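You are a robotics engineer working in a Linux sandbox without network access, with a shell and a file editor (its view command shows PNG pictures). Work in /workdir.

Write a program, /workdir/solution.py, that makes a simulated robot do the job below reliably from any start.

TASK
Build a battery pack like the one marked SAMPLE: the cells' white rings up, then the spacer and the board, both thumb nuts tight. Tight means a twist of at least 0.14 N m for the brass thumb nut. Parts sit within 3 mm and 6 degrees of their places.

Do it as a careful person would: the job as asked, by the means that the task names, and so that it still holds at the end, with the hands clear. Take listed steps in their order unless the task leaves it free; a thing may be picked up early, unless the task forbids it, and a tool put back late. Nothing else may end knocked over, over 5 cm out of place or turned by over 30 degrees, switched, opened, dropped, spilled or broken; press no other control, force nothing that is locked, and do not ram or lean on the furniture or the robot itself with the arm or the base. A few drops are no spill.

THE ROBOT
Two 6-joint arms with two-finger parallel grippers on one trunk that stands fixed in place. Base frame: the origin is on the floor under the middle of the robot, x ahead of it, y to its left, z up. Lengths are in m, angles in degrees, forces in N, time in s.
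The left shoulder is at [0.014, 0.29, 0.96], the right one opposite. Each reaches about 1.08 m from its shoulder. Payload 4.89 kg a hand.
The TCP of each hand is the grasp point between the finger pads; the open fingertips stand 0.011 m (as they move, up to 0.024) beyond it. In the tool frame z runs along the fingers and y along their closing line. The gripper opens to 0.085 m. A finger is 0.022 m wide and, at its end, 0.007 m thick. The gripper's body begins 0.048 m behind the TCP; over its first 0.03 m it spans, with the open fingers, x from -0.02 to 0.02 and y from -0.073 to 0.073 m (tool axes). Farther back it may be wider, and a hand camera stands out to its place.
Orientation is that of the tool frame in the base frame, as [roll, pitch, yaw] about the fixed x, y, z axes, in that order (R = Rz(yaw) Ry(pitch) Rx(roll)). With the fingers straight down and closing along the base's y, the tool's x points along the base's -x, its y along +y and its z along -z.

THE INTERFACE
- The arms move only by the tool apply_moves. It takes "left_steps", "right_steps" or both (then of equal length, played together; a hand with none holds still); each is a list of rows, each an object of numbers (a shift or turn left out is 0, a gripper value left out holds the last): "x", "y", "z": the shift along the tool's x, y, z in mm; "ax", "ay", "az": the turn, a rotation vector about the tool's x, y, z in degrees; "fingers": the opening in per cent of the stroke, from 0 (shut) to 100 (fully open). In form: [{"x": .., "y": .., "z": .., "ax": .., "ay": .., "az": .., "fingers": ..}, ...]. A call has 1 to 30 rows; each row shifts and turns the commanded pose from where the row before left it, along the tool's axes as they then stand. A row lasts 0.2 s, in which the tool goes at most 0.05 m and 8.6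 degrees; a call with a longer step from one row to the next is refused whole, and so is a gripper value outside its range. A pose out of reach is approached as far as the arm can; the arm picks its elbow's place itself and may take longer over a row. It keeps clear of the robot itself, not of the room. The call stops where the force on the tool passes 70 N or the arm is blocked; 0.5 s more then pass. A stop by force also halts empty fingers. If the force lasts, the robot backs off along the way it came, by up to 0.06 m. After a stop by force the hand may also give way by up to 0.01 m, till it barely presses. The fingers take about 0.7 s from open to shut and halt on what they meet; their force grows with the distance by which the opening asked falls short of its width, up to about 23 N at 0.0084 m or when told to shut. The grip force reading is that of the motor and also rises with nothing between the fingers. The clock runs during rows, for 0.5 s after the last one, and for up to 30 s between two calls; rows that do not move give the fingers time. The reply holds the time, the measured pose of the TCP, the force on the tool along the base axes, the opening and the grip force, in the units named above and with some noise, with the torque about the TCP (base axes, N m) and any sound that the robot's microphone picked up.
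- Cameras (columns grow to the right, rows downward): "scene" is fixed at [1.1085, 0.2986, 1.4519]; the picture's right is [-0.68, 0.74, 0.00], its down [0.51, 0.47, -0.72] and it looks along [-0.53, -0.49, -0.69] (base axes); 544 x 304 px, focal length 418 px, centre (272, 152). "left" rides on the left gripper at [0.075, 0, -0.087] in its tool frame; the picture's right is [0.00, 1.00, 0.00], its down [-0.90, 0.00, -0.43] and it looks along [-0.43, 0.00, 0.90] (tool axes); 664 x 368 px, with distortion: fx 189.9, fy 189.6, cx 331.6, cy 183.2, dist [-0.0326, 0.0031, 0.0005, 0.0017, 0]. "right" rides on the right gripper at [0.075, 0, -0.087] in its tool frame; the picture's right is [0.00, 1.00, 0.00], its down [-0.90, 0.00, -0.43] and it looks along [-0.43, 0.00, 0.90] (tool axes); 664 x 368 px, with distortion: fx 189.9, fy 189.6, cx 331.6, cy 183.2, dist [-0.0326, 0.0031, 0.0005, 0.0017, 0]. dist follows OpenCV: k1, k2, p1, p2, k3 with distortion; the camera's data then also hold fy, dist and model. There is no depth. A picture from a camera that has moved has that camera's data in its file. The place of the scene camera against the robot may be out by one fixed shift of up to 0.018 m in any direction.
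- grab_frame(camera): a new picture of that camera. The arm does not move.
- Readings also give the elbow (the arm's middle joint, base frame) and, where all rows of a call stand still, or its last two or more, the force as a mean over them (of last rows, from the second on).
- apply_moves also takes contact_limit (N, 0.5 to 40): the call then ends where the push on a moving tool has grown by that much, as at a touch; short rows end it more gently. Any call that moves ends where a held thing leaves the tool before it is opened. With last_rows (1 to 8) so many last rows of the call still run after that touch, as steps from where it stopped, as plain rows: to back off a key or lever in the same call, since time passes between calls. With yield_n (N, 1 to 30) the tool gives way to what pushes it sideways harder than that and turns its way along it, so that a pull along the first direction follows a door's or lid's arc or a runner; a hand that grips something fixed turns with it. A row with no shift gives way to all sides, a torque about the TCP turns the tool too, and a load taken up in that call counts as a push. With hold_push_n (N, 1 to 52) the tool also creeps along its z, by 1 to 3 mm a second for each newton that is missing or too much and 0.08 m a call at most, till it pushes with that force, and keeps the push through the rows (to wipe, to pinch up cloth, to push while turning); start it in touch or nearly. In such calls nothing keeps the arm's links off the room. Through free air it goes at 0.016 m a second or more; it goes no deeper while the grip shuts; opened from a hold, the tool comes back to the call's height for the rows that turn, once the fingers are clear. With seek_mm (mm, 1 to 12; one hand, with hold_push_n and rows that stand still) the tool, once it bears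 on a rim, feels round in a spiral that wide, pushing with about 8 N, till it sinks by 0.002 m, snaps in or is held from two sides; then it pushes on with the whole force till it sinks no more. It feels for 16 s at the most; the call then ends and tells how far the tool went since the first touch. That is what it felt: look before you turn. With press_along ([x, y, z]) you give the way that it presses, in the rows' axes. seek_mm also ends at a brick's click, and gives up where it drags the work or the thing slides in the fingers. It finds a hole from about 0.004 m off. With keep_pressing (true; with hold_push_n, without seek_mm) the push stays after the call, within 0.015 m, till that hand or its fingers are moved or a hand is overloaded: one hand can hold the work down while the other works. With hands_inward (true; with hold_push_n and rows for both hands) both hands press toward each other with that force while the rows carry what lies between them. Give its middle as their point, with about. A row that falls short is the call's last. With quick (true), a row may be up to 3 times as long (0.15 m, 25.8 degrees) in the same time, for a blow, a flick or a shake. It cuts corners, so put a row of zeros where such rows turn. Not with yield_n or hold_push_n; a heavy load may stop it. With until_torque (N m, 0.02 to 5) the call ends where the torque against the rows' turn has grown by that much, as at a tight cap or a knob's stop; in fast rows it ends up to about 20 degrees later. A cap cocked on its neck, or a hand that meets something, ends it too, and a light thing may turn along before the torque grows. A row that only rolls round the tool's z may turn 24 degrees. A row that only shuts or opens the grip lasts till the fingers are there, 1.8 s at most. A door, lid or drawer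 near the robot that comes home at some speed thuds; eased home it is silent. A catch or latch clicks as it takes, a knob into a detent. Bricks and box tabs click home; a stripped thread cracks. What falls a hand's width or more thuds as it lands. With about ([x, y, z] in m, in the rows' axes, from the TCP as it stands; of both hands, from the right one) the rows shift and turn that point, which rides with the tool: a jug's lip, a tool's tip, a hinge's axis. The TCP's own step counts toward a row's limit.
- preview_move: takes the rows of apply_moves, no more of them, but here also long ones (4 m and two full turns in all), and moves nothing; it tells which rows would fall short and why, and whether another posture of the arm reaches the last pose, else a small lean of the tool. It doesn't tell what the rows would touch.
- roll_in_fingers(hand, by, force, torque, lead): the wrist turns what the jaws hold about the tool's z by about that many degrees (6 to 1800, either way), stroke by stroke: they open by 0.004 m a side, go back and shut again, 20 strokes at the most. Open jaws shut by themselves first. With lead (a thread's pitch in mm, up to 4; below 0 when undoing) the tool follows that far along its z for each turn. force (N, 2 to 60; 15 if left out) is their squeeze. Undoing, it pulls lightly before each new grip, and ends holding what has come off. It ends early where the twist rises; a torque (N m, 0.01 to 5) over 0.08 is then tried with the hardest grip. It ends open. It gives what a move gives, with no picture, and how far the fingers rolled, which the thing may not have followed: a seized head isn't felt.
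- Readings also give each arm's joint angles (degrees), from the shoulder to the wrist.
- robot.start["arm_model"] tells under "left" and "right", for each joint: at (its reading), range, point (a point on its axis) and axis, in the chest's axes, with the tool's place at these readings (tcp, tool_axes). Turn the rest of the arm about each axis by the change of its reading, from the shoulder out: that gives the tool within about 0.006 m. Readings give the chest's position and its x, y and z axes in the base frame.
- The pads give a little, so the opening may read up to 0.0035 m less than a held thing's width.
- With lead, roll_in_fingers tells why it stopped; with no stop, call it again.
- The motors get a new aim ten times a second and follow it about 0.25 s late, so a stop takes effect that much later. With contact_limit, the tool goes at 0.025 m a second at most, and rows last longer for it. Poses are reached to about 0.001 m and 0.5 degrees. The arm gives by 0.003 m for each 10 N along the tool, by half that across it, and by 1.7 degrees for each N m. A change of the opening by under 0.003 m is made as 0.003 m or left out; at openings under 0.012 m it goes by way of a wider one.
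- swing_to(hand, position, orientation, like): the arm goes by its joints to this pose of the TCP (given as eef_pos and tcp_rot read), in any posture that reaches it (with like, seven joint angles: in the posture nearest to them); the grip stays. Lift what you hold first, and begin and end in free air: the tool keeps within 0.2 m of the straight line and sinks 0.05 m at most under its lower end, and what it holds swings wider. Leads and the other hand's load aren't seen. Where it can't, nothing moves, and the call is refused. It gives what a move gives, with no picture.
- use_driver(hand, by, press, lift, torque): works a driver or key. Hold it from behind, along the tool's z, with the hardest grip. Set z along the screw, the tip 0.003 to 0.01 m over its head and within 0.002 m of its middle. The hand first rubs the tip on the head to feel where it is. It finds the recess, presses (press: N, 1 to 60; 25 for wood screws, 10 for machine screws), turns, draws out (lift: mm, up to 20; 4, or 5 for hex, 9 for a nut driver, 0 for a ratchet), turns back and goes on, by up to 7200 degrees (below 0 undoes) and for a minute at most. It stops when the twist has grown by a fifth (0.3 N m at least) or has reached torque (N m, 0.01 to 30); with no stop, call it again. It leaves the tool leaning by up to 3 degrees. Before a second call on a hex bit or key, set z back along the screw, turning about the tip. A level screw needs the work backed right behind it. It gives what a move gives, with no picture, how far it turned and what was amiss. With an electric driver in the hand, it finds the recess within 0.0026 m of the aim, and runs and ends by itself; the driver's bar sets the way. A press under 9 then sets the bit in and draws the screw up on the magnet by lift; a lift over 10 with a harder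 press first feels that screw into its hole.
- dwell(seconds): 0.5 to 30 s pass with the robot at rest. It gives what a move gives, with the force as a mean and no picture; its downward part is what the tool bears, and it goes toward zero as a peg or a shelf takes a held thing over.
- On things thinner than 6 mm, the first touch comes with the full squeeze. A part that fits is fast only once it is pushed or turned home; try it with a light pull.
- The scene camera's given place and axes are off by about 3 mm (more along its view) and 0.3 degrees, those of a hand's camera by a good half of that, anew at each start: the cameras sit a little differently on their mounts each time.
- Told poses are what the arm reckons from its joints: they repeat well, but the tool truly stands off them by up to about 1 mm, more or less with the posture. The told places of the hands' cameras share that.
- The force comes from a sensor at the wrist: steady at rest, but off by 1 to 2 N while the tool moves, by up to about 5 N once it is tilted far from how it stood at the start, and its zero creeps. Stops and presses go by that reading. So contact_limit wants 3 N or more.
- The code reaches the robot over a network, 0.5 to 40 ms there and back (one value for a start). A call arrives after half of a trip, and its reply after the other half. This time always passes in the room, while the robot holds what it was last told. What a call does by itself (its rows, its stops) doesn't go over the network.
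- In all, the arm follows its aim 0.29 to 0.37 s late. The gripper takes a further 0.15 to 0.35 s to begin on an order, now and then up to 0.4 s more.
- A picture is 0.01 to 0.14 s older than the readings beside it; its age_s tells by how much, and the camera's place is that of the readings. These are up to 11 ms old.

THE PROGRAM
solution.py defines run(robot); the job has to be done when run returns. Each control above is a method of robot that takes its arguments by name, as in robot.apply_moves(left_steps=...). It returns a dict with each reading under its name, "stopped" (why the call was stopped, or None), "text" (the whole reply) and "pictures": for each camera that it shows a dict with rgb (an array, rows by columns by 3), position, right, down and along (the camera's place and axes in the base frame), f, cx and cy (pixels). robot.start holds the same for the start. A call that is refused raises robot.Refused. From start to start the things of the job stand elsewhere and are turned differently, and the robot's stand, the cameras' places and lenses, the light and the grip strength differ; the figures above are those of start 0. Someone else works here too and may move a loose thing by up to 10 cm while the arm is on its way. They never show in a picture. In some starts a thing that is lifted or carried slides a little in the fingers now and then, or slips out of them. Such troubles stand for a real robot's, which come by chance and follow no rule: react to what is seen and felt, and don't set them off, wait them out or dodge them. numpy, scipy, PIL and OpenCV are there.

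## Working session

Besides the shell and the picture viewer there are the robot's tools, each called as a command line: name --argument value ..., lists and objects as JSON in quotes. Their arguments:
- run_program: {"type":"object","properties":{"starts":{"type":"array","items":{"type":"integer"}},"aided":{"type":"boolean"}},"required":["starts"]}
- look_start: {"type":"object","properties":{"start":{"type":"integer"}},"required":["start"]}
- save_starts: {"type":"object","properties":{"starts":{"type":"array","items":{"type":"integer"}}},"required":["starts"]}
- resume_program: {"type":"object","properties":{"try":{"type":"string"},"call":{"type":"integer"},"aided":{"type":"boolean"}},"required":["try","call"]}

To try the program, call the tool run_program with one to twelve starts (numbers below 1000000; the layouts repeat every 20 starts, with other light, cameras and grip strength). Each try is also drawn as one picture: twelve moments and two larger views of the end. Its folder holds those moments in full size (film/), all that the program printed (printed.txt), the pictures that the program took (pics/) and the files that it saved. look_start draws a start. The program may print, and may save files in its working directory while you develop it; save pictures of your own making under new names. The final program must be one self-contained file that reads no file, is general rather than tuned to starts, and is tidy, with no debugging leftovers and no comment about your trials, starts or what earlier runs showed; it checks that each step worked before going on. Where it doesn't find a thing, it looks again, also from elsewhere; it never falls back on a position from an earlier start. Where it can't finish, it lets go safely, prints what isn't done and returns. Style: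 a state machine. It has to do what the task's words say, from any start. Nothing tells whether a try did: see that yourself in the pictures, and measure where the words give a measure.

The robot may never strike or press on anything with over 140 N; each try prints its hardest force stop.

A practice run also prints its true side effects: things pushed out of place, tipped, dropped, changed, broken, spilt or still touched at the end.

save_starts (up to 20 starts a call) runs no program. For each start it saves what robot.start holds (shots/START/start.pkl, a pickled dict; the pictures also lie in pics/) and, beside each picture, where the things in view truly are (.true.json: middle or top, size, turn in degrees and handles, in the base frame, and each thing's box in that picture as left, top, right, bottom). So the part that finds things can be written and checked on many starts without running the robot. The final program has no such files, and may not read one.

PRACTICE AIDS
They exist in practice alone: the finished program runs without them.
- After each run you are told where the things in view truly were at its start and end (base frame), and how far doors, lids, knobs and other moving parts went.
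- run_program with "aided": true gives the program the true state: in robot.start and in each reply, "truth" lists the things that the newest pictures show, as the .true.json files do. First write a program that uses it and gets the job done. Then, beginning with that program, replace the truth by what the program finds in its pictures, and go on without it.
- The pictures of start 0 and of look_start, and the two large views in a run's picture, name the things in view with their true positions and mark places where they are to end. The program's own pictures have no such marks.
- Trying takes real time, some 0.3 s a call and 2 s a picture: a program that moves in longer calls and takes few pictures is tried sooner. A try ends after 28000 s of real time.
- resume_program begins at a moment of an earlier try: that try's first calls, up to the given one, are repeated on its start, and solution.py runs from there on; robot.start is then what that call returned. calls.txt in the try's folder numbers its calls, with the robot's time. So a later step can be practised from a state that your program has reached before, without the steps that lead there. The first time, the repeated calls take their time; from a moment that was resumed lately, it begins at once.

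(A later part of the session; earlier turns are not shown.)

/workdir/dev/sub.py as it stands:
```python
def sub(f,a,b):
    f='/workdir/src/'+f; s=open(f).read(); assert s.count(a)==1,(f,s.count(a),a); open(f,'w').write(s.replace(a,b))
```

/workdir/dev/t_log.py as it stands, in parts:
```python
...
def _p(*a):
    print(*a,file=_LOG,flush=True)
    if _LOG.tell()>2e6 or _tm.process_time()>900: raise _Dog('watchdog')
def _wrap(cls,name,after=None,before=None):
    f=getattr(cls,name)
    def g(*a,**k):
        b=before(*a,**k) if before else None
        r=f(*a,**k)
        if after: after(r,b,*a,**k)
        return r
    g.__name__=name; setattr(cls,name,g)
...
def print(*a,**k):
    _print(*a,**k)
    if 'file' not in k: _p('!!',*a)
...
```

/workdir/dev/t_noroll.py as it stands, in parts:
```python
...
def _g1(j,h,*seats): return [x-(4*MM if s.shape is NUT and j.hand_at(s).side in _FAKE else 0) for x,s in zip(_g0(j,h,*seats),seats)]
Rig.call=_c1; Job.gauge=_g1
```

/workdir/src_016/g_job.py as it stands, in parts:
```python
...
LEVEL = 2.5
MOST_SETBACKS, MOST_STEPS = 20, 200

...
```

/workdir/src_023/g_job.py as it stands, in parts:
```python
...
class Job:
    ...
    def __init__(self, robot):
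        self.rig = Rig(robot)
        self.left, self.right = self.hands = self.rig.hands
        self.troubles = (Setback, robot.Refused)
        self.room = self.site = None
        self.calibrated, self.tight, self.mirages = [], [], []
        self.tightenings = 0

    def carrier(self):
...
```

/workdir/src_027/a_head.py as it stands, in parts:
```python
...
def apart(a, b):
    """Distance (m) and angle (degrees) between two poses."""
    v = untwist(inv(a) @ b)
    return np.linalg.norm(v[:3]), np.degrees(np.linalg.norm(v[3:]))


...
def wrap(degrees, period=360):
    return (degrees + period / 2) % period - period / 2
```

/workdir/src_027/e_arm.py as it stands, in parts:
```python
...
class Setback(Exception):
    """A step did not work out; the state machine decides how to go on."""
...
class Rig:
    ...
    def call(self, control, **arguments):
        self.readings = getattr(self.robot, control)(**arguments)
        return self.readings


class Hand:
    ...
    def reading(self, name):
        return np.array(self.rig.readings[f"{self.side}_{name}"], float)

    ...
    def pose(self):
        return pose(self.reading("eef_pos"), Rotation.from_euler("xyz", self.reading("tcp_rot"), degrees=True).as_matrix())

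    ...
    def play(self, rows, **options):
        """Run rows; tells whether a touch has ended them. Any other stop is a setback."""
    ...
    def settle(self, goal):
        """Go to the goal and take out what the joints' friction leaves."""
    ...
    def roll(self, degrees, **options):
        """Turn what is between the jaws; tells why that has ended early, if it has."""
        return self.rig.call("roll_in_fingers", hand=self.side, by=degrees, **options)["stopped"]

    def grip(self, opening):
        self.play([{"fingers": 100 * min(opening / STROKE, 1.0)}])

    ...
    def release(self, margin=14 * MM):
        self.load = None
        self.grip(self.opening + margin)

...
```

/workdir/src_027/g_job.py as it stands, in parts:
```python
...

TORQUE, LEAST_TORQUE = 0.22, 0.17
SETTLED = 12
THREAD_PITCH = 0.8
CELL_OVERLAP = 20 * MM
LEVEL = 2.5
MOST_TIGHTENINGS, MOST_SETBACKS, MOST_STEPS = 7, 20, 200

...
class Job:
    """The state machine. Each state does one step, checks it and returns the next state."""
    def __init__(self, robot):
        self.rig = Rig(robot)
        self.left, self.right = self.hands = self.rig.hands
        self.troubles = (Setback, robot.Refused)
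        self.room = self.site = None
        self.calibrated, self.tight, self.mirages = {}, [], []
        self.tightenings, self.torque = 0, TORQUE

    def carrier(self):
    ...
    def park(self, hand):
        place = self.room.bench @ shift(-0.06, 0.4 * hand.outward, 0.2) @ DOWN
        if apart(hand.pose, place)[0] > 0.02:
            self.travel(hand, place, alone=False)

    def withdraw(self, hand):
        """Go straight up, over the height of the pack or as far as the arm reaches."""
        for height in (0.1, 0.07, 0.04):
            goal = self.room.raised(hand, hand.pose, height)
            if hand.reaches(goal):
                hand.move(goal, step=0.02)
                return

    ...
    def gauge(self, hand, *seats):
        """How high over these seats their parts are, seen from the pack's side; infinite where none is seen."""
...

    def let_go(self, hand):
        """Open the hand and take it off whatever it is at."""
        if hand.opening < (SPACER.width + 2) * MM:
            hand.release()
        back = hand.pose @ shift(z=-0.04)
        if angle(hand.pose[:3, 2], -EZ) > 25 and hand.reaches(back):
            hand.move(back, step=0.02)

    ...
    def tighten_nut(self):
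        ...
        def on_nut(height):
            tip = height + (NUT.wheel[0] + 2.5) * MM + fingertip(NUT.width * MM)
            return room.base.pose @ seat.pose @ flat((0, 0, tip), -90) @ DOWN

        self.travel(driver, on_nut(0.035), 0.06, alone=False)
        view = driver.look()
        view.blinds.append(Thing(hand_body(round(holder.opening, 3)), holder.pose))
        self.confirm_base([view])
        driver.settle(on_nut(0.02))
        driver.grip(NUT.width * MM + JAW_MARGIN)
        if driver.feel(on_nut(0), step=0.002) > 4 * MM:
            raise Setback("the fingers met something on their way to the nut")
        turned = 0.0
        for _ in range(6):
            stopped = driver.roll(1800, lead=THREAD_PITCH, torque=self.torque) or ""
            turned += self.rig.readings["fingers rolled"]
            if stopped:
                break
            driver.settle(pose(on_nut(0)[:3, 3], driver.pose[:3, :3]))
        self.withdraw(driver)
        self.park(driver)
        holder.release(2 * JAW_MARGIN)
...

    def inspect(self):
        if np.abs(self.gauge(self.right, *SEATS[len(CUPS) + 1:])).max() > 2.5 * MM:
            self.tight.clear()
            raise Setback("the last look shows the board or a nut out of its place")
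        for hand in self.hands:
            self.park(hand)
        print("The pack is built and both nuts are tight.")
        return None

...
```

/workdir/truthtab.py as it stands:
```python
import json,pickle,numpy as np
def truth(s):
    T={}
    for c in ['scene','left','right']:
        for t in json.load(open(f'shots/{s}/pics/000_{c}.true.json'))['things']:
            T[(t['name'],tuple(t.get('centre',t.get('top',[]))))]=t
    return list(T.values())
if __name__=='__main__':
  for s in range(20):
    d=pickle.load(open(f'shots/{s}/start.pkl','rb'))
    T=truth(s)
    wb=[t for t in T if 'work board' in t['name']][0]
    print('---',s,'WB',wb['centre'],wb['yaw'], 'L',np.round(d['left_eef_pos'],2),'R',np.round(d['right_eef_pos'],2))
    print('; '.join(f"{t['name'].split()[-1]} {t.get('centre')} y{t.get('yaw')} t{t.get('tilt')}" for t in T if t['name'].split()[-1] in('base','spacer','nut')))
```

```bash
cd /workdir && cat > /tmp/e5.py <<'E'
exec(open('/workdir/dev/sub.py').read())
sub('e_arm.py','''    def grip(self, opening):
''','''    def meets_twist(self, torque):
        """Whether the thing between the open jaws resists a short, slow turn with that torque."""
        opening, zero = self.opening, self.reading("wrist_torque")
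        self.grip(0)
        borne = (zero - self.reading("wrist_torque")) @ self.pose[:3, 2]
        resists = self.play([{"az": 1.5}] * 22, until_torque=max(torque - borne, 0.05))
        self.grip(opening)
        return resists

    def grip(self, opening):
''')
sub('g_job.py','''TORQUE, LEAST_TORQUE = 0.22, 0.17
SETTLED = 12
''','''# A nut is drawn up to TORQUE and has to hold a proof torque, which eases where the pads cannot give so much.
TORQUE, PROOF, LEAST_PROOF = 0.3, 0.23, 0.17
''')
sub('g_job.py','''MOST_TIGHTENINGS, MOST_SETBACKS, MOST_STEPS = 7, 20, 200''','''MOST_SETBACKS, MOST_STEPS = 20, 200''')
sub('g_job.py','''        self.tightenings, self.torque = 0, TORQUE
''','''        self.tightenings = 0
''')
s=open('/workdir/src/g_job.py').read()
a=s.index('        turned = 0.0\n'); b=s.index('    def inspect(self):')
s=s[:a]+'''        tight = self.draw_tight(driver, on_nut(0))
        self.withdraw(driver)
        self.park(driver)
        holder.release(2 * JAW_MARGIN)
        self.withdraw(holder)
        if not tight:
            raise Setback("the nut does not get tight")
        if self.gauge(holder, seat)[0] > 2 * MM:
            raise Setback("the nut is not down on the board")
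        self.tight.append(seat)
        return self.decide

'''+s[b:]
s=s.replace('''    def let_go(self, hand):
''','''    def draw_tight(self, hand, tool):
        """Turn the nut between the jaws till it holds the proof torque; tells whether it does."""
        for attempt in range(5):
            if attempt:
                # Drawing one end of the board down eases the other nut, so that has to be proved again.
                self.tight.clear()
                self.tightenings += 1
                for _ in range(4):
                    stopped = hand.roll(1800, lead=THREAD_PITCH, torque=TORQUE)
                    hand.settle(pose(tool[:3, 3], hand.pose[:3, :3]))
                    if stopped:
                        break
                hand.settle(tool)
            if hand.meets_twist(np.interp(self.tightenings, (3, 8), (PROOF, LEAST_PROOF))):
                return True
        return False

    def let_go(self, hand):
''')
open('/workdir/src/g_job.py','w').write(s)
E
python3 /tmp/e5.py; cat > dev/t_probe.py <<'E'

# ======== dev: true turning of the nuts, and a last probe of each
_i0=Job.inspect
def _ny(h):
    r=h.rig.robot.grab_frame(camera=h.side)
    n=[t for t in r.get('truth',[]) if 'nut' in t['name']]
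    return int(min(n,key=lambda t:np.linalg.norm(np.array(t['centre'])[:2]-h.pose[:2,3]))['yaw']) if n else 0
_Y={}
def _dy(h):
    y=_ny(h); d=wrap(_Y.get(h.side,y)-y); _Y[h.side]=y; return int(d)
_wrap(Hand,'roll',after=lambda r,b,h,*a,**k:r and _p(f"TQ {h.side[0]} roll {'T' if 'rose to the t' in r else r[-16:]} {h.rig.readings['fingers rolled']:.0f}/{_dy(h)}"))
_wrap(Hand,'meets_twist',before=lambda h,t:(h.pose,_Y.setdefault(h.side,_ny(h))),after=lambda r,b,h,t:_p(f"TQ {h.side[0]} proof {t:.2f} {'Y' if r else 'N'} {apart(b[0],h.pose)[1]:.0f}/{_dy(h)}"))
def _probe(j,h,tool):
    z=h.reading('wrist_torque')[2]; h.grip(0); out=[]
    for i in range(8):
        h.play([{'az':3.0}]); out.append(round(float(h.reading('wrist_torque')[2]-z),2))
    h.grip(.0332); d=_dy(h); h.settle(tool)
    r=h.rig.call('roll_in_fingers',hand=h.side,by=170,torque=1.5,lead=.8)
    _p('CHECK',h.side[0],out,'turned',d,'| to slip',_dy(h),(r['stopped'] or '')[-16:])
    return True
def _i1(j):
    if not hasattr(j,'checked'):
        j.checked=1; Job.draw_tight=_probe; j.tight.clear(); return j.decide
    return _i0(j)
_i1.__name__='inspect'; Job.inspect=_i1
E
sed -i "s/^_FAKE=\[\]; _c0.*/_FAKE=[]; _g0=Job.gauge/; /^def _c1/,/'rose to the torque'}/d; s/^Rig.call=_c1; Job.gauge=_g1/Job.draw_tight=lambda j,h,t:_FAKE.append(h.side) or True; Job.gauge=_g1/" dev/t_noroll.py; cat dev/t_noroll.py; dev/build.sh '[a-g]' dev/t_log.py dev/t_probe.py
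```

```text
# ======== dev: skip the thread turning
_FAKE=[]; _g0=Job.gauge
def _g1(j,h,*seats): return [x-(4*MM if s.shape is NUT and j.hand_at(s).side in _FAKE else 0) for x,s in zip(_g0(j,h,*seats),seats)]
Job.draw_tight=lambda j,h,t:_FAKE.append(h.side) or True; Job.gauge=_g1
built 1888
```

```bash
cd /workdir && cat > /tmp/e6.py <<'E'
exec(open('/workdir/dev/sub.py').read())
sub('g_job.py','''                    hand.settle(pose(tool[:3, 3], hand.pose[:3, :3]))
                    if stopped:
                        break
                hand.settle(tool)
''','''                    hand.settle(tool)
                    if stopped:
                        break
''')
E
python3 /tmp/e6.py; dev/build.sh '[a-g]' dev/t_log.py dev/t_probe.py; cat > dev/tq.sh <<'E'
#!/bin/bash
for d in /workdir/runs/$1_start*; do echo "-- $(basename $d)"; grep '^TQ' $d/log.txt | cut -c4- | sed 's/ proof / p/; s/ roll / R/' | tr '\n' ';'; echo; grep -E '^CHECK|heard: [^t]' $d/log.txt; done
E
chmod +x dev/tq.sh
```

```text
built 1887
```

run_program --starts '[244,245,246,247,248,249,250,251,234,236]' --aided true

```text
start 244: the program ran to its end; ended at 1427 s after 699 calls; force stops 0; side effects: none; picture: runs/030_start244/film.png
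truly, at the start (base frame, m): pack base middle [0.782, -0.002, 0.788], turned 102.0 degrees; pack cell middle [0.618, 0.293, 0.761], turned 90.0 degrees; pack cell middle [0.618, 0.243, 0.761], turned 90.0 degrees; pack cell middle [0.618, 0.193, 0.761], turned 90.0 degrees; pack cell middle [0.618, 0.143, 0.761], turned 90.0 degrees; cell spacer middle [0.617, -0.009, 0.759], turned 33.0 degrees; protection board middle [0.653, -0.158, 0.762], turned -90.0 degrees; brass thumb nut middle [0.732, 0.122, 0.754], turned 153.0 degrees; brass thumb nut middle [0.511, 0.008, 0.746], turned 128.0 degrees; sample battery pack middle [0.728, 0.232, 0.79], turned -90.0 degrees; pack work board middle [0.653, 0.032, 0.749], turned -90.0 degrees
truly, at the end (base frame, m): pack base middle [0.749, 0.022, 0.79], turned 87.0 degrees; pack cell middle [0.747, -0.014, 0.786], turned -84.0 degrees; pack cell middle [0.748, 0.01, 0.786], turned -101.0 degrees; pack cell middle [0.749, 0.034, 0.786], turned -100.0 degrees; pack cell middle [0.751, 0.058, 0.786], turned -85.0 degrees; cell spacer middle [0.749, 0.022, 0.807], turned 87.0 degrees; protection board middle [0.75, 0.022, 0.823], turned -93.0 degrees; brass thumb nut middle [0.752, 0.084, 0.826], turned 113.0 degrees; brass thumb nut middle [0.746, -0.04, 0.826], turned -32.0 degrees; sample battery pack middle [0.728, 0.232, 0.79], turned -90.0 degrees; blue work t-shirt middle [0.901, -0.477, 0.784], its own corners (two of the hem, then the upper outer ends) [[0.892, -0.383, 0.743], [0.92, -0.488, 0.742], [0.771, -0.396, 0.752], [0.96, -0.408, 0.741]], the middle of its top edge [0.868, -0.587, 0.745], 12% lying open
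Setback in fetch_part: the right hand has missed the spacer
The pack is built and both nuts are tight.

start 245: the program ran to its end; ended at 1545 s after 757 calls; force stops 0; side effects: none; picture: runs/030_start245/film.png
truly, at the start (base frame, m): pack base middle [0.592, -0.009, 0.79], turned 12.0 degrees; pack cell middle [0.568, 0.243, 0.761], turned 90.0 degrees; pack cell middle [0.568, 0.193, 0.761], turned 90.0 degrees; pack cell middle [0.568, 0.143, 0.761], turned 90.0 degrees; pack cell middle [0.568, 0.093, 0.761], turned 90.0 degrees; cell spacer middle [0.689, -0.237, 0.759], turned 128.0 degrees; protection board middle [0.603, -0.208, 0.762], turned -90.0 degrees; brass thumb nut middle [0.567, 0.325, 0.746], turned 113.0 degrees; brass thumb nut middle [0.458, -0.094, 0.746], turned -46.0 degrees; sample battery pack middle [0.678, 0.182, 0.79], turned -90.0 degrees; pack work board middle [0.603, -0.018, 0.749], turned -90.0 degrees
truly, at the end (base frame, m): pack base middle [0.635, -0.029, 0.79], turned 87.0 degrees; pack cell middle [0.632, -0.065, 0.786], turned -84.0 degrees; pack cell middle [0.634, -0.041, 0.786], turned -102.0 degrees; pack cell middle [0.635, -0.017, 0.786], turned -101.0 degrees; pack cell middle [0.636, 0.007, 0.786], turned -83.0 degrees; cell spacer middle [0.634, -0.029, 0.807], turned 87.0 degrees; protection board middle [0.634, -0.03, 0.823], turned -93.0 degrees; brass thumb nut middle [0.638, 0.033, 0.826], turned -102.0 degrees; brass thumb nut middle [0.631, -0.091, 0.826], turned 66.0 degrees; sample battery pack middle [0.678, 0.182, 0.79], turned -90.0 degrees; blue work t-shirt middle [0.851, -0.527, 0.784], its own corners (two of the hem, then the upper outer ends) [[0.842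, -0.433, 0.743], [0.87, -0.538, 0.742], [0.721, -0.446, 0.752], [0.91, -0.458, 0.741]], the middle of its top edge [0.818, -0.637, 0.745], 12% lying open
Setback in choose_site: the base has left the right hand
Setback in set_base: the base has left the right hand
The pack is built and both nuts are tight.

start 246: the program ran to its end; ended at 1551 s after 701 calls; force stops 0; side effects: none; picture: runs/030_start246/film.png
truly, at the start (base frame, m): pack base middle [0.726, -0.077, 0.787], turned 167.0 degrees; pack cell middle [0.548, 0.18, 0.761], turned 89.0 degrees; pack cell middle [0.548, 0.13, 0.761], turned 90.0 degrees; pack cell middle [0.548, 0.08, 0.761], turned 90.0 degrees; pack cell middle [0.547, 0.03, 0.761], turned 89.0 degrees; cell spacer middle [0.692, -0.251, 0.759], turned 54.0 degrees; protection board middle [0.579, -0.271, 0.762], turned -91.0 degrees; brass thumb nut middle [0.526, 0.285, 0.746], turned 58.0 degrees; brass thumb nut middle [0.495, -0.136, 0.754], turned -12.0 degrees; sample battery pack middle [0.658, 0.118, 0.79], turned -91.0 degrees; pack work board middle [0.581, -0.081, 0.749], turned -91.0 degrees; blue work t-shirt middle [0.851, -0.576, 0.784], its own corners (two of the hem, then the upper outer ends) [[0.843, -0.483, 0.743], [0.87, -0.587, 0.742], [0.722, -0.496, 0.752], [0.91, -0.507, 0.741]], the middle of its top edge [0.819, -0.686, 0.745], 12% lying open
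truly, at the end (base frame, m): pack base middle [0.609, -0.092, 0.79], turned 88.0 degrees; pack cell middle [0.607, -0.128, 0.786], turned -84.0 degrees; pack cell middle [0.608, -0.104, 0.786], turned -99.0 degrees; pack cell middle [0.609, -0.081, 0.786], turned -101.0 degrees; pack cell middle [0.61, -0.056, 0.786], turned -87.0 degrees; cell spacer middle [0.609, -0.093, 0.807], turned 88.0 degrees; protection board middle [0.609, -0.092, 0.823], turned -92.0 degrees; brass thumb nut middle [0.611, -0.03, 0.826], turned -59.0 degrees; brass thumb nut middle [0.606, -0.154, 0.826], turned 151.0 degrees; sample battery pack middle [0.658, 0.118, 0.79], turned -91.0 degrees; blue work t-shirt middle [0.851, -0.576, 0.784], its own corners (two of the hem, then the upper outer ends) [[0.843, -0.483, 0.743], [0.87, -0.587, 0.742], [0.722, -0.496, 0.752], [0.91, -0.507, 0.741]], the middle of its top edge [0.819, -0.686, 0.745], 12% lying open
The pack is built and both nuts are tight.

start 247: the program ran to its end; ended at 1482 s after 770 calls; force stops 0; side effects: none; picture: runs/030_start247/film.png
truly, at the start (base frame, m): pack base middle [0.765, -0.137, 0.788], turned 1.0 degrees; pack cell middle [0.618, 0.143, 0.761], turned 90.0 degrees; pack cell middle [0.618, 0.093, 0.761], turned 90.0 degrees; pack cell middle [0.618, 0.043, 0.761], turned 90.0 degrees; pack cell middle [0.618, -0.007, 0.761], turned 90.0 degrees; cell spacer middle [0.724, -0.294, 0.759], turned -77.0 degrees; protection board middle [0.653, -0.308, 0.762], turned -90.0 degrees; brass thumb nut middle [0.691, 0.223, 0.746], turned -160.0 degrees; brass thumb nut middle [0.504, 0.011, 0.746], turned -17.0 degrees; pack work board middle [0.653, -0.118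, 0.749], turned -90.0 degrees; sample battery pack middle [0.728, 0.082, 0.79], turned -90.0 degrees
truly, at the end (base frame, m): pack base middle [0.685, -0.128, 0.79], turned 88.0 degrees; pack cell middle [0.684, -0.164, 0.786], turned -82.0 degrees; pack cell middle [0.685, -0.14, 0.786], turned -102.0 degrees; pack cell middle [0.685, -0.117, 0.786], turned -102.0 degrees; pack cell middle [0.686, -0.092, 0.786], turned -81.0 degrees; cell spacer middle [0.685, -0.128, 0.807], turned -91.0 degrees; protection board middle [0.685, -0.129, 0.823], turned -91.0 degrees; brass thumb nut middle [0.688, -0.066, 0.826], turned 1.0 degrees; brass thumb nut middle [0.683, -0.19, 0.826], turned 83.0 degrees; sample battery pack middle [0.728, 0.082, 0.79], turned -90.0 degrees; blue work t-shirt middle [0.901, -0.627, 0.784], its own corners (two of the hem, then the upper outer ends) [[0.892, -0.533, 0.743], [0.92, -0.638, 0.742], [0.771, -0.546, 0.752], [0.96, -0.558, 0.741]], the middle of its top edge [0.868, -0.737, 0.745], 12% lying open; pack work board middle [0.653, -0.118, 0.749], turned -90.0 degrees
Setback in seat_part: the nut has left the right hand
Setback in seat_part: the nut has left the right hand
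The pack is built and both nuts are tight.

start 248: the program ran to its end; ended at 1566 s after 707 calls; force stops 0; side effects: none; picture: runs/030_start248/film.png
truly, at the start (base frame, m): pack base middle [0.617, 0.022, 0.79], turned -70.0 degrees; pack cell middle [0.561, 0.289, 0.761], turned 95.0 degrees; pack cell middle [0.566, 0.239, 0.761], turned 96.0 degrees; pack cell middle [0.571, 0.189, 0.761], turned 96.0 degrees; pack cell middle [0.575, 0.139, 0.761], turned 95.0 degrees; cell spacer middle [0.708, -0.216, 0.759], turned 97.0 degrees; protection board middle [0.639, -0.157, 0.762], turned -85.0 degrees; brass thumb nut middle [0.521, 0.07, 0.754], turned -111.0 degrees; brass thumb nut middle [0.522, 0.016, 0.754], turned -95.0 degrees; sample battery pack middle [0.676, 0.238, 0.79], turned -85.0 degrees; pack work board middle [0.621, 0.032, 0.749], turned -85.0 degrees
truly, at the end (base frame, m): pack base middle [0.617, 0.022, 0.79], turned -72.0 degrees; pack cell middle [0.628, -0.012, 0.786], turned -66.0 degrees; pack cell middle [0.621, 0.01, 0.786], turned -81.0 degrees; pack cell middle [0.614, 0.033, 0.786], turned -80.0 degrees; pack cell middle [0.606, 0.056, 0.786], turned -62.0 degrees; cell spacer middle [0.617, 0.022, 0.807], turned 108.0 degrees; protection board middle [0.618, 0.021, 0.823], turned -71.0 degrees; brass thumb nut middle [0.598, 0.08, 0.826], turned 156.0 degrees; brass thumb nut middle [0.637, -0.037, 0.826], turned 140.0 degrees; sample battery pack middle [0.676, 0.238, 0.79], turned -85.0 degrees; blue work t-shirt middle [0.851, -0.477, 0.784], its own corners (two of the hem, then the upper outer ends) [[0.842, -0.383, 0.743], [0.87, -0.488, 0.742], [0.721, -0.396, 0.752],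 [0.91, -0.408, 0.741]], the middle of its top edge [0.818, -0.587, 0.745], 12% lying open
Setback in seat_part: the nut has left the right hand
Setback in fetch_part: the right hand has missed the nut
The pack is built and both nuts are tight.

start 249: the program ran to its end; ended at 1419 s after 684 calls; force stops 0; side effects: none; picture: runs/030_start249/film.png
truly, at the start (base frame, m): pack base middle [0.716, -0.064, 0.79], turned -110.0 degrees; pack cell middle [0.676, 0.191, 0.761], turned 88.0 degrees; pack cell middle [0.674, 0.141, 0.761], turned 88.0 degrees; pack cell middle [0.673, 0.091, 0.761], turned 88.0 degrees; pack cell middle [0.671, 0.041, 0.761], turned 88.0 degrees; cell spacer middle [0.632, -0.26, 0.769], turned -92.0 degrees; protection board middle [0.697, -0.262, 0.762], turned -92.0 degrees; brass thumb nut middle [0.576, 0.059, 0.75], turned -94.0 degrees; brass thumb nut middle [0.588, -0.321, 0.754], turned 121.0 degrees; sample battery pack middle [0.784, 0.126, 0.79], turned -92.0 degrees; pack work board middle [0.703, -0.072, 0.749], turned -92.0 degrees
truly, at the end (base frame, m): pack base middle [0.728, -0.071, 0.79], turned -109.0 degrees; pack cell middle [0.716, -0.104, 0.786], turned -100.0 degrees; pack cell middle [0.723, -0.082, 0.786], turned -118.0 degrees; pack cell middle [0.731, -0.059, 0.786], turned -118.0 degrees; pack cell middle [0.74, -0.036, 0.786], turned -103.0 degrees; cell spacer middle [0.727, -0.07, 0.807], turned -109.0 degrees; protection board middle [0.728, -0.071, 0.823], turned -109.0 degrees; brass thumb nut middle [0.748, -0.012, 0.826], turned 96.0 degrees; brass thumb nut middle [0.707, -0.129, 0.827], turned 88.0 degrees; sample battery pack middle [0.784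, 0.126, 0.79], turned -92.0 degrees; blue work t-shirt middle [0.951, -0.577, 0.784], its own corners (two of the hem, then the upper outer ends) [[0.942, -0.483, 0.743], [0.97, -0.588, 0.742], [0.821, -0.496, 0.752], [1.01, -0.508, 0.741]], the middle of its top edge [0.918, -0.687, 0.745], 12% lying open
Setback in fetch_part: the nut has left the right hand
The pack is built and both nuts are tight.

start 250: the program ran to its end; ended at 1836 s after 832 calls; force stops 0; side effects: none; picture: runs/030_start250/film.png
truly, at the start (base frame, m): pack base middle [0.732, 0.068, 0.789], turned -5.0 degrees; pack cell middle [0.618, 0.343, 0.761], turned 90.0 degrees; pack cell middle [0.618, 0.293, 0.761], turned 90.0 degrees; pack cell middle [0.618, 0.243, 0.761], turned 90.0 degrees; pack cell middle [0.618, 0.193, 0.761], turned 90.0 degrees; cell spacer middle [0.756, -0.109, 0.759], turned -23.0 degrees; protection board middle [0.653, -0.108, 0.762], turned -90.0 degrees; brass thumb nut middle [0.567, 0.149, 0.754], turned -72.0 degrees; brass thumb nut middle [0.524, -0.058, 0.748], turned 92.0 degrees; sample battery pack middle [0.728, 0.282, 0.79], turned -90.0 degrees; pack work board middle [0.653, 0.082, 0.749], turned -90.0 degrees; blue work t-shirt middle [0.901, -0.427, 0.784], its own corners (two of the hem, then the upper outer ends) [[0.892, -0.333, 0.743], [0.92, -0.438, 0.742], [0.771, -0.346, 0.752], [0.96, -0.358, 0.741]], the middle of its top edge [0.868, -0.537, 0.745], 12% lying open
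truly, at the end (base frame, m): pack base middle [0.681, 0.073, 0.79], turned -92.0 degrees; pack cell middle [0.68, 0.037, 0.786], turned -84.0 degrees; pack cell middle [0.681, 0.061, 0.786], turned -102.0 degrees; pack cell middle [0.682, 0.085, 0.786], turned -102.0 degrees; pack cell middle [0.683, 0.109, 0.786], turned -86.0 degrees; cell spacer middle [0.682, 0.073, 0.807], turned -92.0 degrees; protection board middle [0.681, 0.072, 0.823], turned -92.0 degrees; brass thumb nut middle [0.684, 0.135, 0.826], turned -163.0 degrees; brass thumb nut middle [0.679, 0.011, 0.826], turned -41.0 degrees; sample battery pack middle [0.728, 0.282, 0.79], turned -90.0 degrees; blue work t-shirt middle [0.901, -0.427, 0.784], its own corners (two of the hem, then the upper outer ends) [[0.892, -0.333, 0.743], [0.92, -0.438, 0.742], [0.771, -0.346, 0.752], [0.96, -0.358, 0.741]], the middle of its top edge [0.868, -0.537, 0.745], 12% lying open
Setback in choose_site: the base has left the right hand
Setback in fetch_part: the nut has left the right hand
Setback in fetch_part: the right arm was stopped in row 1 (right hand): the held thing left the tool; the commanded pose is now the measured one
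The pack is built and both nuts are tight.

start 251: the program ran to its end; ended at 1641 s after 712 calls; force stops 0; side effects: none; picture: runs/030_start251/film.png
truly, at the start (base frame, m): pack base middle [0.557, 0.013, 0.79], turned -69.0 degrees; pack cell middle [0.603, 0.287, 0.761], turned 98.0 degrees; pack cell middle [0.61, 0.237, 0.761], turned 98.0 degrees; pack cell middle [0.616, 0.188, 0.761], turned 98.0 degrees; pack cell middle [0.623, 0.138, 0.761], turned 98.0 degrees; cell spacer middle [0.789, -0.053, 0.759], turned -164.0 degrees; protection board middle [0.698, -0.155, 0.762], turned -82.0 degrees; brass thumb nut middle [0.622, 0.096, 0.754], turned 159.0 degrees; brass thumb nut middle [0.649, 0.031, 0.754], turned 118.0 degrees; sample battery pack middle [0.72, 0.241, 0.79], turned -82.0 degrees; pack work board middle [0.673, 0.033, 0.749], turned -82.0 degrees
truly, at the end (base frame, m): pack base middle [0.716, 0.042, 0.79], turned -82.0 degrees; pack cell middle [0.721, 0.007, 0.786], turned -73.0 degrees; pack cell middle [0.718, 0.031, 0.786], turned -89.0 degrees; pack cell middle [0.715, 0.054, 0.786], turned -90.0 degrees; pack cell middle [0.711, 0.078, 0.786], turned -74.0 degrees; cell spacer middle [0.716, 0.042, 0.807], turned -82.0 degrees; protection board middle [0.716, 0.042, 0.823], turned -81.0 degrees; brass thumb nut middle [0.707, 0.104, 0.826], turned 106.0 degrees; brass thumb nut middle [0.725, -0.019, 0.826], turned 6.0 degrees; sample battery pack middle [0.72, 0.241, 0.79], turned -82.0 degrees; blue work t-shirt middle [0.901, -0.477, 0.784], its own corners (two of the hem, then the upper outer ends) [[0.892, -0.383, 0.743], [0.92, -0.488, 0.742], [0.771, -0.396, 0.752], [0.96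, -0.408, 0.741]], the middle of its top edge [0.868, -0.587, 0.745], 12% lying open
The pack is built and both nuts are tight.

start 234: the program ran to its end; ended at 1393 s after 614 calls; force stops 0; side effects: none; picture: runs/030_start234/film.png
truly, at the start (base frame, m): pack base middle [0.748, -0.018, 0.79], turned -90.0 degrees; pack cell middle [0.668, 0.243, 0.761], turned 90.0 degrees; pack cell middle [0.668, 0.193, 0.761], turned 90.0 degrees; pack cell middle [0.668, 0.143, 0.761], turned 90.0 degrees; pack cell middle [0.668, 0.093, 0.761], turned 90.0 degrees; cell spacer middle [0.628, -0.272, 0.767], turned -97.0 degrees; protection board middle [0.703, -0.208, 0.762], turned -90.0 degrees; brass thumb nut middle [0.651, 0.044, 0.754], turned -109.0 degrees; brass thumb nut middle [0.554, -0.034, 0.746], turned 135.0 degrees; pack work board middle [0.703, -0.018, 0.749], turned -90.0 degrees; sample battery pack middle [0.778, 0.182, 0.79], turned -90.0 degrees
truly, at the end (base frame, m): pack base middle [0.75, -0.018, 0.79], turned -92.0 degrees; pack cell middle [0.748, -0.054, 0.786], turned -84.0 degrees; pack cell middle [0.749, -0.03, 0.786], turned -101.0 degrees; pack cell middle [0.75, -0.006, 0.786], turned -100.0 degrees; pack cell middle [0.751, 0.018, 0.786], turned -86.0 degrees; cell spacer middle [0.75, -0.018, 0.807], turned -92.0 degrees; protection board middle [0.75, -0.017, 0.823], turned -93.0 degrees; brass thumb nut middle [0.752, 0.044, 0.826], turned 100.0 degrees; brass thumb nut middle [0.747, -0.08, 0.826], turned -95.0 degrees; sample battery pack middle [0.778, 0.182, 0.79], turned -90.0 degrees; blue work t-shirt middle [0.951, -0.527, 0.784], its own corners (two of the hem, then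 the upper outer ends) [[0.942, -0.433, 0.743], [0.97, -0.538, 0.742], [0.821, -0.446, 0.752], [1.01, -0.458, 0.741]], the middle of its top edge [0.918, -0.637, 0.745], 12% lying open
The pack is built and both nuts are tight.

start 236: the program ran to its end; ended at 1400 s after 682 calls; force stops 0; side effects: none; picture: runs/030_start236/film.png
truly, at the start (base frame, m): pack base middle [0.682, -0.033, 0.789], turned -12.0 degrees; pack cell middle [0.568, 0.243, 0.761], turned 90.0 degrees; pack cell middle [0.568, 0.193, 0.761], turned 90.0 degrees; pack cell middle [0.568, 0.143, 0.761], turned 90.0 degrees; pack cell middle [0.568, 0.093, 0.761], turned 90.0 degrees; cell spacer middle [0.712, -0.172, 0.759], turned 159.0 degrees; protection board middle [0.603, -0.208, 0.762], turned -90.0 degrees; brass thumb nut middle [0.498, -0.006, 0.754], turned 178.0 degrees; brass thumb nut middle [0.466, -0.165, 0.746], turned 8.0 degrees; sample battery pack middle [0.678, 0.182, 0.79], turned -90.0 degrees; pack work board middle [0.603, -0.018, 0.749], turned -90.0 degrees; blue work t-shirt middle [0.851, -0.527, 0.784], its own corners (two of the hem, then the upper outer ends) [[0.842, -0.433, 0.743], [0.87, -0.538, 0.742], [0.721, -0.446, 0.752], [0.91, -0.458, 0.741]], the middle of its top edge [0.818, -0.637, 0.745], 12% lying open
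truly, at the end (base frame, m): pack base middle [0.63, -0.028, 0.79], turned -92.0 degrees; pack cell middle [0.629, -0.063, 0.786], turned -83.0 degrees; pack cell middle [0.63, -0.04, 0.786], turned -99.0 degrees; pack cell middle [0.631, -0.016, 0.786], turned -99.0 degrees; pack cell middle [0.632, 0.008, 0.786], turned -84.0 degrees; cell spacer middle [0.631, -0.028, 0.807], turned 88.0 degrees; protection board middle [0.631, -0.027, 0.823], turned -92.0 degrees; brass thumb nut middle [0.633, 0.034, 0.826], turned 143.0 degrees; brass thumb nut middle [0.628, -0.09, 0.826], turned 137.0 degrees; sample battery pack middle [0.678, 0.182, 0.79], turned -90.0 degrees; blue work t-shirt middle [0.851, -0.527, 0.784], its own corners (two of the hem, then the upper outer ends) [[0.842, -0.433, 0.743], [0.87, -0.538, 0.742], [0.721, -0.446, 0.752], [0.91, -0.458, 0.741]], the middle of its top edge [0.818, -0.637, 0.745], 12% lying open
The pack is built and both nuts are tight.
```

```bash
cd /workdir; dev/tq.sh 030
```

```text
-- 030_start234
r p0.23 N 33/33;r RT 126/83;r p0.23 Y 1/1;l p0.23 N 33/33;l p0.23 Y 5/127;r p0.23 Y 7/8;
CHECK r [0.1, 0.19, 0.22, 0.24, 0.24, 0.25, 0.18, 0.2] turned 18 | to slip 70 
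CHECK l [0.16, 0.27, 0.29, 0.23, 0.25, 0.23, 0.2, 0.15] turned 3 | to slip 1 
-- 030_start236
r p0.23 N 33/33;r RT 79/-29;r p0.23 Y 1/1;l p0.23 N 33/33;l RT 71/3;l p0.23 Y 29/2;r p0.23 N 33/33;r RT 101/109;r p0.23 Y 1/1;l p0.23 Y 0/0;
CHECK r [0.25, 0.25, 0.27, 0.16, 0.24, 0.25, 0.25, 0.2] turned 24 | to slip 58 
CHECK l [0.32, 0.33, 0.3, 0.23, 0.17, 0.15, 0.1, 0.06] turned 2 | to slip 8 
-- 030_start244
r p0.23 N 33/33;r RT 159/-44;r p0.23 Y 27/0;l p0.23 N 33/32;l RT 217/39;l p0.23 Y 4/0;r p0.23 N 33/34;r RT 195/113;r p0.23 Y 27/1;l p0.23 Y 16/14;
CHECK r [0.17, 0.14, 0.14, 0.11, 0.02, 0.04, 0.0, 0.03] turned 1 | to slip 3 
CHECK l [0.08, 0.01, 0.0, 0.05, 0.17, 0.21, 0.15, 0.22] turned 8 | to slip 44 
-- 030_start245
r p0.23 N 33/33;r RT 78/-30;r p0.23 Y 0/1;l p0.23 N 33/33;l RT 47/-7;l p0.23 Y 6/0;r p0.23 N 33/33;r RT 106/126;r p0.23 Y 9/1;l p0.23 N 33/28;l RT 145/155;l p0.22 Y 9/0;r p0.22 Y 9/-1;
CHECK r [0.1, 0.1, 0.23, 0.25, 0.24, 0.28, 0.33, 0.29] turned 14 | to slip 52 
CHECK l [0.06, 0.11, 0.25, 0.34, 0.49, 0.4, 0.36, 0.43] turned 9 | to slip 10 
-- 030_start246
r p0.23 N 33/33;r RT 346/-41;r p0.23 Y 21/1;l p0.23 N 33/33;l RT 1051/-17;l p0.23 Y 16/0;r p0.23 N 33/33;r RT 530/135;r p0.23 Y 10/1;l p0.23 N 33/18;l RT 346/92;l p0.22 Y 20/1;r p0.22 Y 9/1;
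CHECK r [0.0, 0.11, 0.18, 0.25, 0.28, 0.25, 0.26, 0.27] turned 12 | to slip 7 
CHECK l [0.12, 0.08, 0.05, 0.02, 0.01, 0.11, 0.19, 0.25] turned 1 | to slip 2 
-- 030_start247
r p0.23 N 33/32;r RT 126/-21;r p0.23 Y 0/0;l p0.23 N 33/33;l RT 182/154;l p0.23 Y 7/0;r p0.23 N 33/34;r RT 112/139;r p0.23 Y 1/0;l p0.23 Y 6/0;
CHECK r [0.27, 0.23, 0.21, 0.16, 0.11, 0.07, -0.03, 0.12] turned 1 | to slip 34 
CHECK l [0.04, 0.16, 0.28, 0.43, 0.37, 0.41, 0.4, 0.42] turned 12 | to slip 16 
-- 030_start248
r p0.23 N 33/32;r RT 57/-48;r p0.23 Y 23/0;l p0.23 N 33/33;l RT 1050/0;l p0.23 N 33/9;l RT 401/38;l p0.23 Y 0/0;r p0.23 N 33/33;r RT 603/104;r p0.22 Y 16/0;l p0.22 Y 1/1;
CHECK r [0.07, 0.04, -0.01, 0.09, 0.21, 0.3, 0.24, 0.23] turned 3 | to slip 7 
CHECK l [0.2, 0.25, 0.2, 0.22, 0.25, 0.27, 0.27, 0.24] turned 23 | to slip 23 
-- 030_start249
r p0.23 N 33/32;r RT 407/-41;r p0.23 Y 1/1;l p0.23 N 33/32;l Rt about 0.26 N m 109/50;l p0.23 Y 14/0;r p0.23 Y 9/6;
CHECK r [0.24, 0.34, 0.28, 0.25, 0.23, 0.2, 0.18, 0.15] turned 0 | to slip 0 
CHECK l [0.1, 0.06, 0.01, 0.07, 0.16, 0.18, 0.18, 0.22] turned 8 | to slip 45 
-- 030_start250
r p0.23 N 33/33;r RT 150/-50;r p0.23 Y 30/0;l p0.23 N 33/34;l Rt about 0.26 N m 598/26;l p0.23 N 33/2;l Rt about 0.25 N m 209/2;l p0.23 Y 16/1;r p0.23 N 33/33;r RT 162/84;r p0.22 Y 3/1;l p0.22 N 33/16;l Rt about 0.23 N m 135/21;l p0.21 Y 18/1;r p0.21 Y 3/0;
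CHECK r [0.18, 0.21, 0.19, 0.18, 0.16, 0.14, 0.12, 0.09] turned 2 | to slip 1 
CHECK l [0.08, 0.07, 0.04, 0.02, 0.13, 0.21, 0.2, 0.2] turned 1 | to slip 1 
-- 030_start251
r p0.23 N 33/33;r Rt about 0.26 N m 460/-46;r p0.23 Y 28/1;l p0.23 N 33/33;l RT 490/-18;l p0.23 Y 28/0;r p0.23 N 33/32;r RT 181/86;r p0.23 Y 3/1;l p0.23 N 33/33;l RT 347/57;l p0.22 Y 12/1;r p0.22 Y 3/0;
CHECK r [0.21, 0.23, 0.21, 0.18, 0.16, 0.16, 0.13, 0.1] turned 1 | to slip 1 t about 0.28 N m
CHECK l [-0.02, 0.03, 0.14, 0.21, 0.21, 0.19, 0.16, 0.15] turned 0 | to slip 2 
```

```bash
cd /workdir && cp -r src src_030; grep -A14 -B5 'the nut has left' runs/030_start250/log.txt | cut -c1-200 | head -30;  grep -B9 'right arm was stopped' runs/030_start250/log.txt | cut -c1-200; grep -B5 'choose_site: the base' runs/030_start245/log.txt | cut -c1-200;  grep -B5 'fetch_part: the nut has' runs/030_start249/log.txt | cut -c1-200
```

```text
  search nut views [73, 74, 75] [([523, -58, 747], 0.99)]
  examine nut [522.1, -57.1, 748.6] rpy [10.6, -9.4, -0.9] moved [-1.5, 0.4, 0.9] best [(0.69, 26), (0.69, 17), (0.69, 14), (0.68, 30)]
  feel right left [-0.7, 0.2, -0.3, 0.0, -0.0, -0.0] F [-0.4, 0.6, -0.6] 
  feel right left [0.4, 0.5, -0.0, -0.0, 0.1, 0.5] F [0.0, 0.2, -0.3] 
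  take right nut w=0.0216 held [-0.8, 0.0, 24.3] rpy [180.0, 14.2, 180.0] tool [521.1, -57.2, 772.9] rpy [-180.0, -0.1, -132.4]
!! Setback in fetch_part: the nut has left the right hand
== recover t=646.2 cpu=70 mem=174 call=401
== survey t=649.8 cpu=70 mem=174 call=404
  look #76 left [5, 9, 104, 122, 91, 5]
  look #77 right [21, 18, 92, 120, 94, 22]
  search sample views [76, 77] [([677, 71, 748], 0.99), ([727, 281, 748], 0.96)]
  base True [677.4, 72.1, 747.7] rpy [0.0, -0.0, 89.5] d [0.1, 0.9, 1.7, 0.0, -0.0, -0.1] share 1.00/213
  search nut views [76, 77] [([567, 148, 754], 1.0), ([523, -52, 748], 0.98), ([544, -117, 759], 0.68), ([544, -169, 759], 0.67), ([544, -137, 759], 0.65)]
== fetch_part t=661.6 cpu=76 mem=192 call=412
  look #78 right [38, 33, 88, 121, 90, 30]
  look #79 right [18, 25, 102, 126, 90, 10]
  look #80 right [25, 23, 105, 127, 90, 18]
  search nut views [78, 79, 80] [([522, -52, 747], 1.0)]
  examine nut [522.0, -53.9, 746.7] rpy [-8.8, 11.3, 91.5] moved [-1.4, -1.8, -0.9] best [(0.62, 30), (0.62, 14), (0.62, 6), (0.6, 15)]
  feel right left [-0.0, 0.5, -0.4, -0.1, 0.0, -0.1] F [-0.2, 0.6, 0.2] 
  search nut views [76, 77] [([567, 148, 754], 1.0), ([523, -52, 748], 0.98), ([544, -117, 759], 0.68), ([544, -169, 759], 0.67), ([544, -137, 759], 0.65)]
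== fetch_part t=661.6 cpu=76 mem=192 call=412
  look #78 right [38, 33, 88, 121, 90, 30]
  look #79 right [18, 25, 102, 126, 90, 10]
  look #80 right [25, 23, 105, 127, 90, 18]
  search nut views [78, 79, 80] [([522, -52, 747], 1.0)]
  examine nut [522.0, -53.9, 746.7] rpy [-8.8, 11.3, 91.5] moved [-1.4, -1.8, -0.9] best [(0.62, 30), (0.62, 14), (0.62, 6), (0.6, 15)]
  feel right left [-0.0, 0.5, -0.4, -0.1, 0.0, -0.1] F [-0.2, 0.6, 0.2] 
  feel right left [-0.0, 0.5, -1.5, 0.0, -0.0, -0.1] F [0.1, 0.1, -0.2] 
!! Setback in fetch_part: the right arm was stopped in row 1 (right hand): the held thing left the tool; the commanded pose is now the measured one
  base True [592.2, -8.6, 748.3] rpy [0.0, -0.0, 11.7] d [-0.1, -0.0, 0.0, 0.0, -0.0, -0.0] share 1.00/571
  examine base [592.2, -8.6, 748.3] rpy [0.0, -0.0, 11.7] moved [-0.1, -0.0, 0.0] best [(1.0, 0), (1.0, 0)]
  feel right left [-0.2, 0.1, 0.4, -0.1, 0.0, 0.0] F [0.5, 0.0, 0.4] 
  feel right left [0.2, -0.2, -0.1, -0.2, -0.1, 0.0] F [0.2, 0.0, 0.1] 
  take right base w=0.0228 held [-0.2, 0.0, 32.0] rpy [180.0, -0.1, 180.0] tool [592.0, -8.9, 780.3] rpy [179.8, 0.1, -168.3]
!! Setback in choose_site: the base has left the right hand
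  search nut views [66, 67, 68] [([745, -323, 754], 1.0)]
  examine nut [744.8, -322.8, 754.4] rpy [0.0, 0.0, 0.0] moved [-0.3, -0.1, 0.6] best [(1.0, 6), (1.0, 5), (1.0, 5), (0.99, 3)]
  feel right left [-0.4, 0.0, -0.7, 0.3, -0.3, 0.0] F [-0.9, -0.1, -0.2] 
  feel right left [-0.3, 0.3, 0.1, -0.0, 0.1, -0.0] F [-0.4, 1.0, 0.0] 
  take right nut w=0.022 held [0.4, 0.0, 21.9] rpy [180.0, 0.0, 180.0] tool [745.1, -322.3, 776.3] rpy [180.0, 0.0, -165.1]
!! Setback in fetch_part: the nut has left the right hand
```

```bash
cd /workdir && grep -A22 'right arm was stopped' runs/030_start250/log.txt | grep -E 'examine|take|look.*held|==' | cut -c1-200; grep -E 'examine nut|take .* nut|nut held' runs/027_start230/log.txt | head -4 | cut -c1-200; python3 -c "
import sys; sys.path.insert(0,'dev')
from truthtab import truth
print([t for t in truth(10) if 'nut' in t['name']])"; cat dev/o11.py | head -20; python3 dev/o11.py 6 3 030_start250:nut:73,74,75 030_start250:nut:78,79,80
```

```text
== recover t=693.9 cpu=80 mem=192 call=428
== survey t=697.7 cpu=80 mem=192 call=431
== fetch_part t=709.3 cpu=87 mem=193 call=439
  examine nut [499.8, -70.1, 745.7] rpy [0.0, 0.0, 0.0] moved [-1.0, -0.7, -0.2] best [(0.94, 2), (0.93, 4), (0.93, 4), (0.91, 5)]
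  take right nut w=0.0216 held [0.2, 0.0, 22.0] rpy [180.0, 0.2, 180.0] tool [500.1, -70.2, 767.7] rpy [179.7, -0.2, -165.3]
  look #86 right [24, 28, 113, 140, 90, 10] nut held [-0.5, -0.1, 22.6] rpy [-180.0, 0.6, -180.0] d [0.7, -0.1, -0.5, 0.0, -0.4, 0.0]
== seat_part t=751.1 cpu=95 mem=193 call=461
  look #87 right [27, 35, 82, 116, 90, 27] nut held [0.2, -0.0, 21.8] rpy [-180.0, 0.5, -180.0] d [-0.7, 0.1, 0.8, 0.0, 0.1, -0.0]
  examine nut [523.6, -57.8, 748.2] rpy [5.4, -13.0, -0.6] moved [-0.8, -0.7, 1.2] best [(0.7, 14), (0.68, 22), (0.68, 18), (0.66, 25)]
  take right nut w=0.0215 held [3.6, 0.0, 23.6] rpy [180.0, -0.4, 180.0] tool [521.3, -58.8, 772.0] rpy [179.9, 14.5, -157.9]
  look #75 right [25, 28, 119, 161, 91, 3] nut held [1.6, -0.3, 26.2] rpy [179.1, 5.1, 180.0] d [2.0, -0.3, -2.6, -0.9, -5.5, -0.0]
  look #76 right [26, 37, 94, 126, 87, 26] nut held [1.6, -0.2, 26.0] rpy [179.0, 6.3, 180.0] d [0.1, 0.1, 0.2, -0.0, -1.2, -0.0]
[{'name': 'brass thumb nut', 'centre': [0.567, 0.149, 0.754], 'size': [0.022, 0.021, 0.012], 'yaw': -72.0, 'tilt': 0, 'foot_top_z': [0.748, 0.76], 'box': [510, 84, 525, 97]}, {'name': 'brass thumb nut', 'centre': [0.524, -0.058, 0.748], 'size': [0.022, 0.021, 0.012], 'yaw': 92.0, 'tilt': 22, 'foot_top_z': [0.738, 0.757], 'box': [411, 57, 425, 71]}]
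exec(open('/workdir/dev/lib.py').read())
import sys
ims=[]
for a in sys.argv[3:]:
    run,name,ns=a.split(':'); V,F=runviews(run); part={p.name:p for p in (BASE,SPACER,BOARD,CELL,NUT,SAMPLE)}[name]
    for n in map(int,ns.split(',')):
        fs=[f for f in F if f[0]==name and n in f[1]]; f=max(fs,key=lambda f:(len(f[1]),f[2])); print(run,n,[(round(g[2],2),g[3]) for g in fs][-6:],pp(f[4]))
        ims.append(show(V[n],part,f[4],float(sys.argv[1]),size=(400,400)))
mont(ims,'v/a6.png',1,int(sys.argv[2]))
030_start250 73 [(np.float64(0.45), 149), (np.float64(0.42), 134), (np.float64(0.67), 220), (np.float64(0.64), 209), (np.float64(0.49), 156), (np.float64(0.46), 147)] [522.08 -57.08 748.57] rpy [10.6  -9.39 -0.87]
030_start250 74 [(np.float64(0.45), 149), (np.float64(0.42), 134), (np.float64(0.67), 220), (np.float64(0.64), 209), (np.float64(0.49), 156), (np.float64(0.46), 147)] [522.08 -57.08 748.57] rpy [10.6  -9.39 -0.87]
030_start250 75 [(np.float64(0.45), 149), (np.float64(0.42), 134), (np.float64(0.67), 220), (np.float64(0.64), 209), (np.float64(0.49), 156), (np.float64(0.46), 147)] [522.08 -57.08 748.57] rpy [10.6  -9.39 -0.87]
030_start250 78 [(np.float64(0.42), 135), (np.float64(0.39), 123), (np.float64(0.59), 195), (np.float64(0.53), 172), (np.float64(0.42), 134), (np.float64(0.43), 138)] [523.08 -52.98 747.88] rpy [  0.41  29.96 180.  ]
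030_start250 79 [(np.float64(0.42), 135), (np.float64(0.39), 123), (np.float64(0.59), 195), (np.float64(0.53), 172), (np.float64(0.42), 134), (np.float64(0.43), 138)] [523.08 -52.98 747.88] rpy [  0.41  29.96 180.  ]
030_start250 80 [(np.float64(0.42), 135), (np.float64(0.39), 123), (np.float64(0.59), 195), (np.float64(0.53), 172), (np.float64(0.42), 134), (np.float64(0.43), 138)] [523.08 -52.98 747.88] rpy [  0.41  29.96 180.  ]
```

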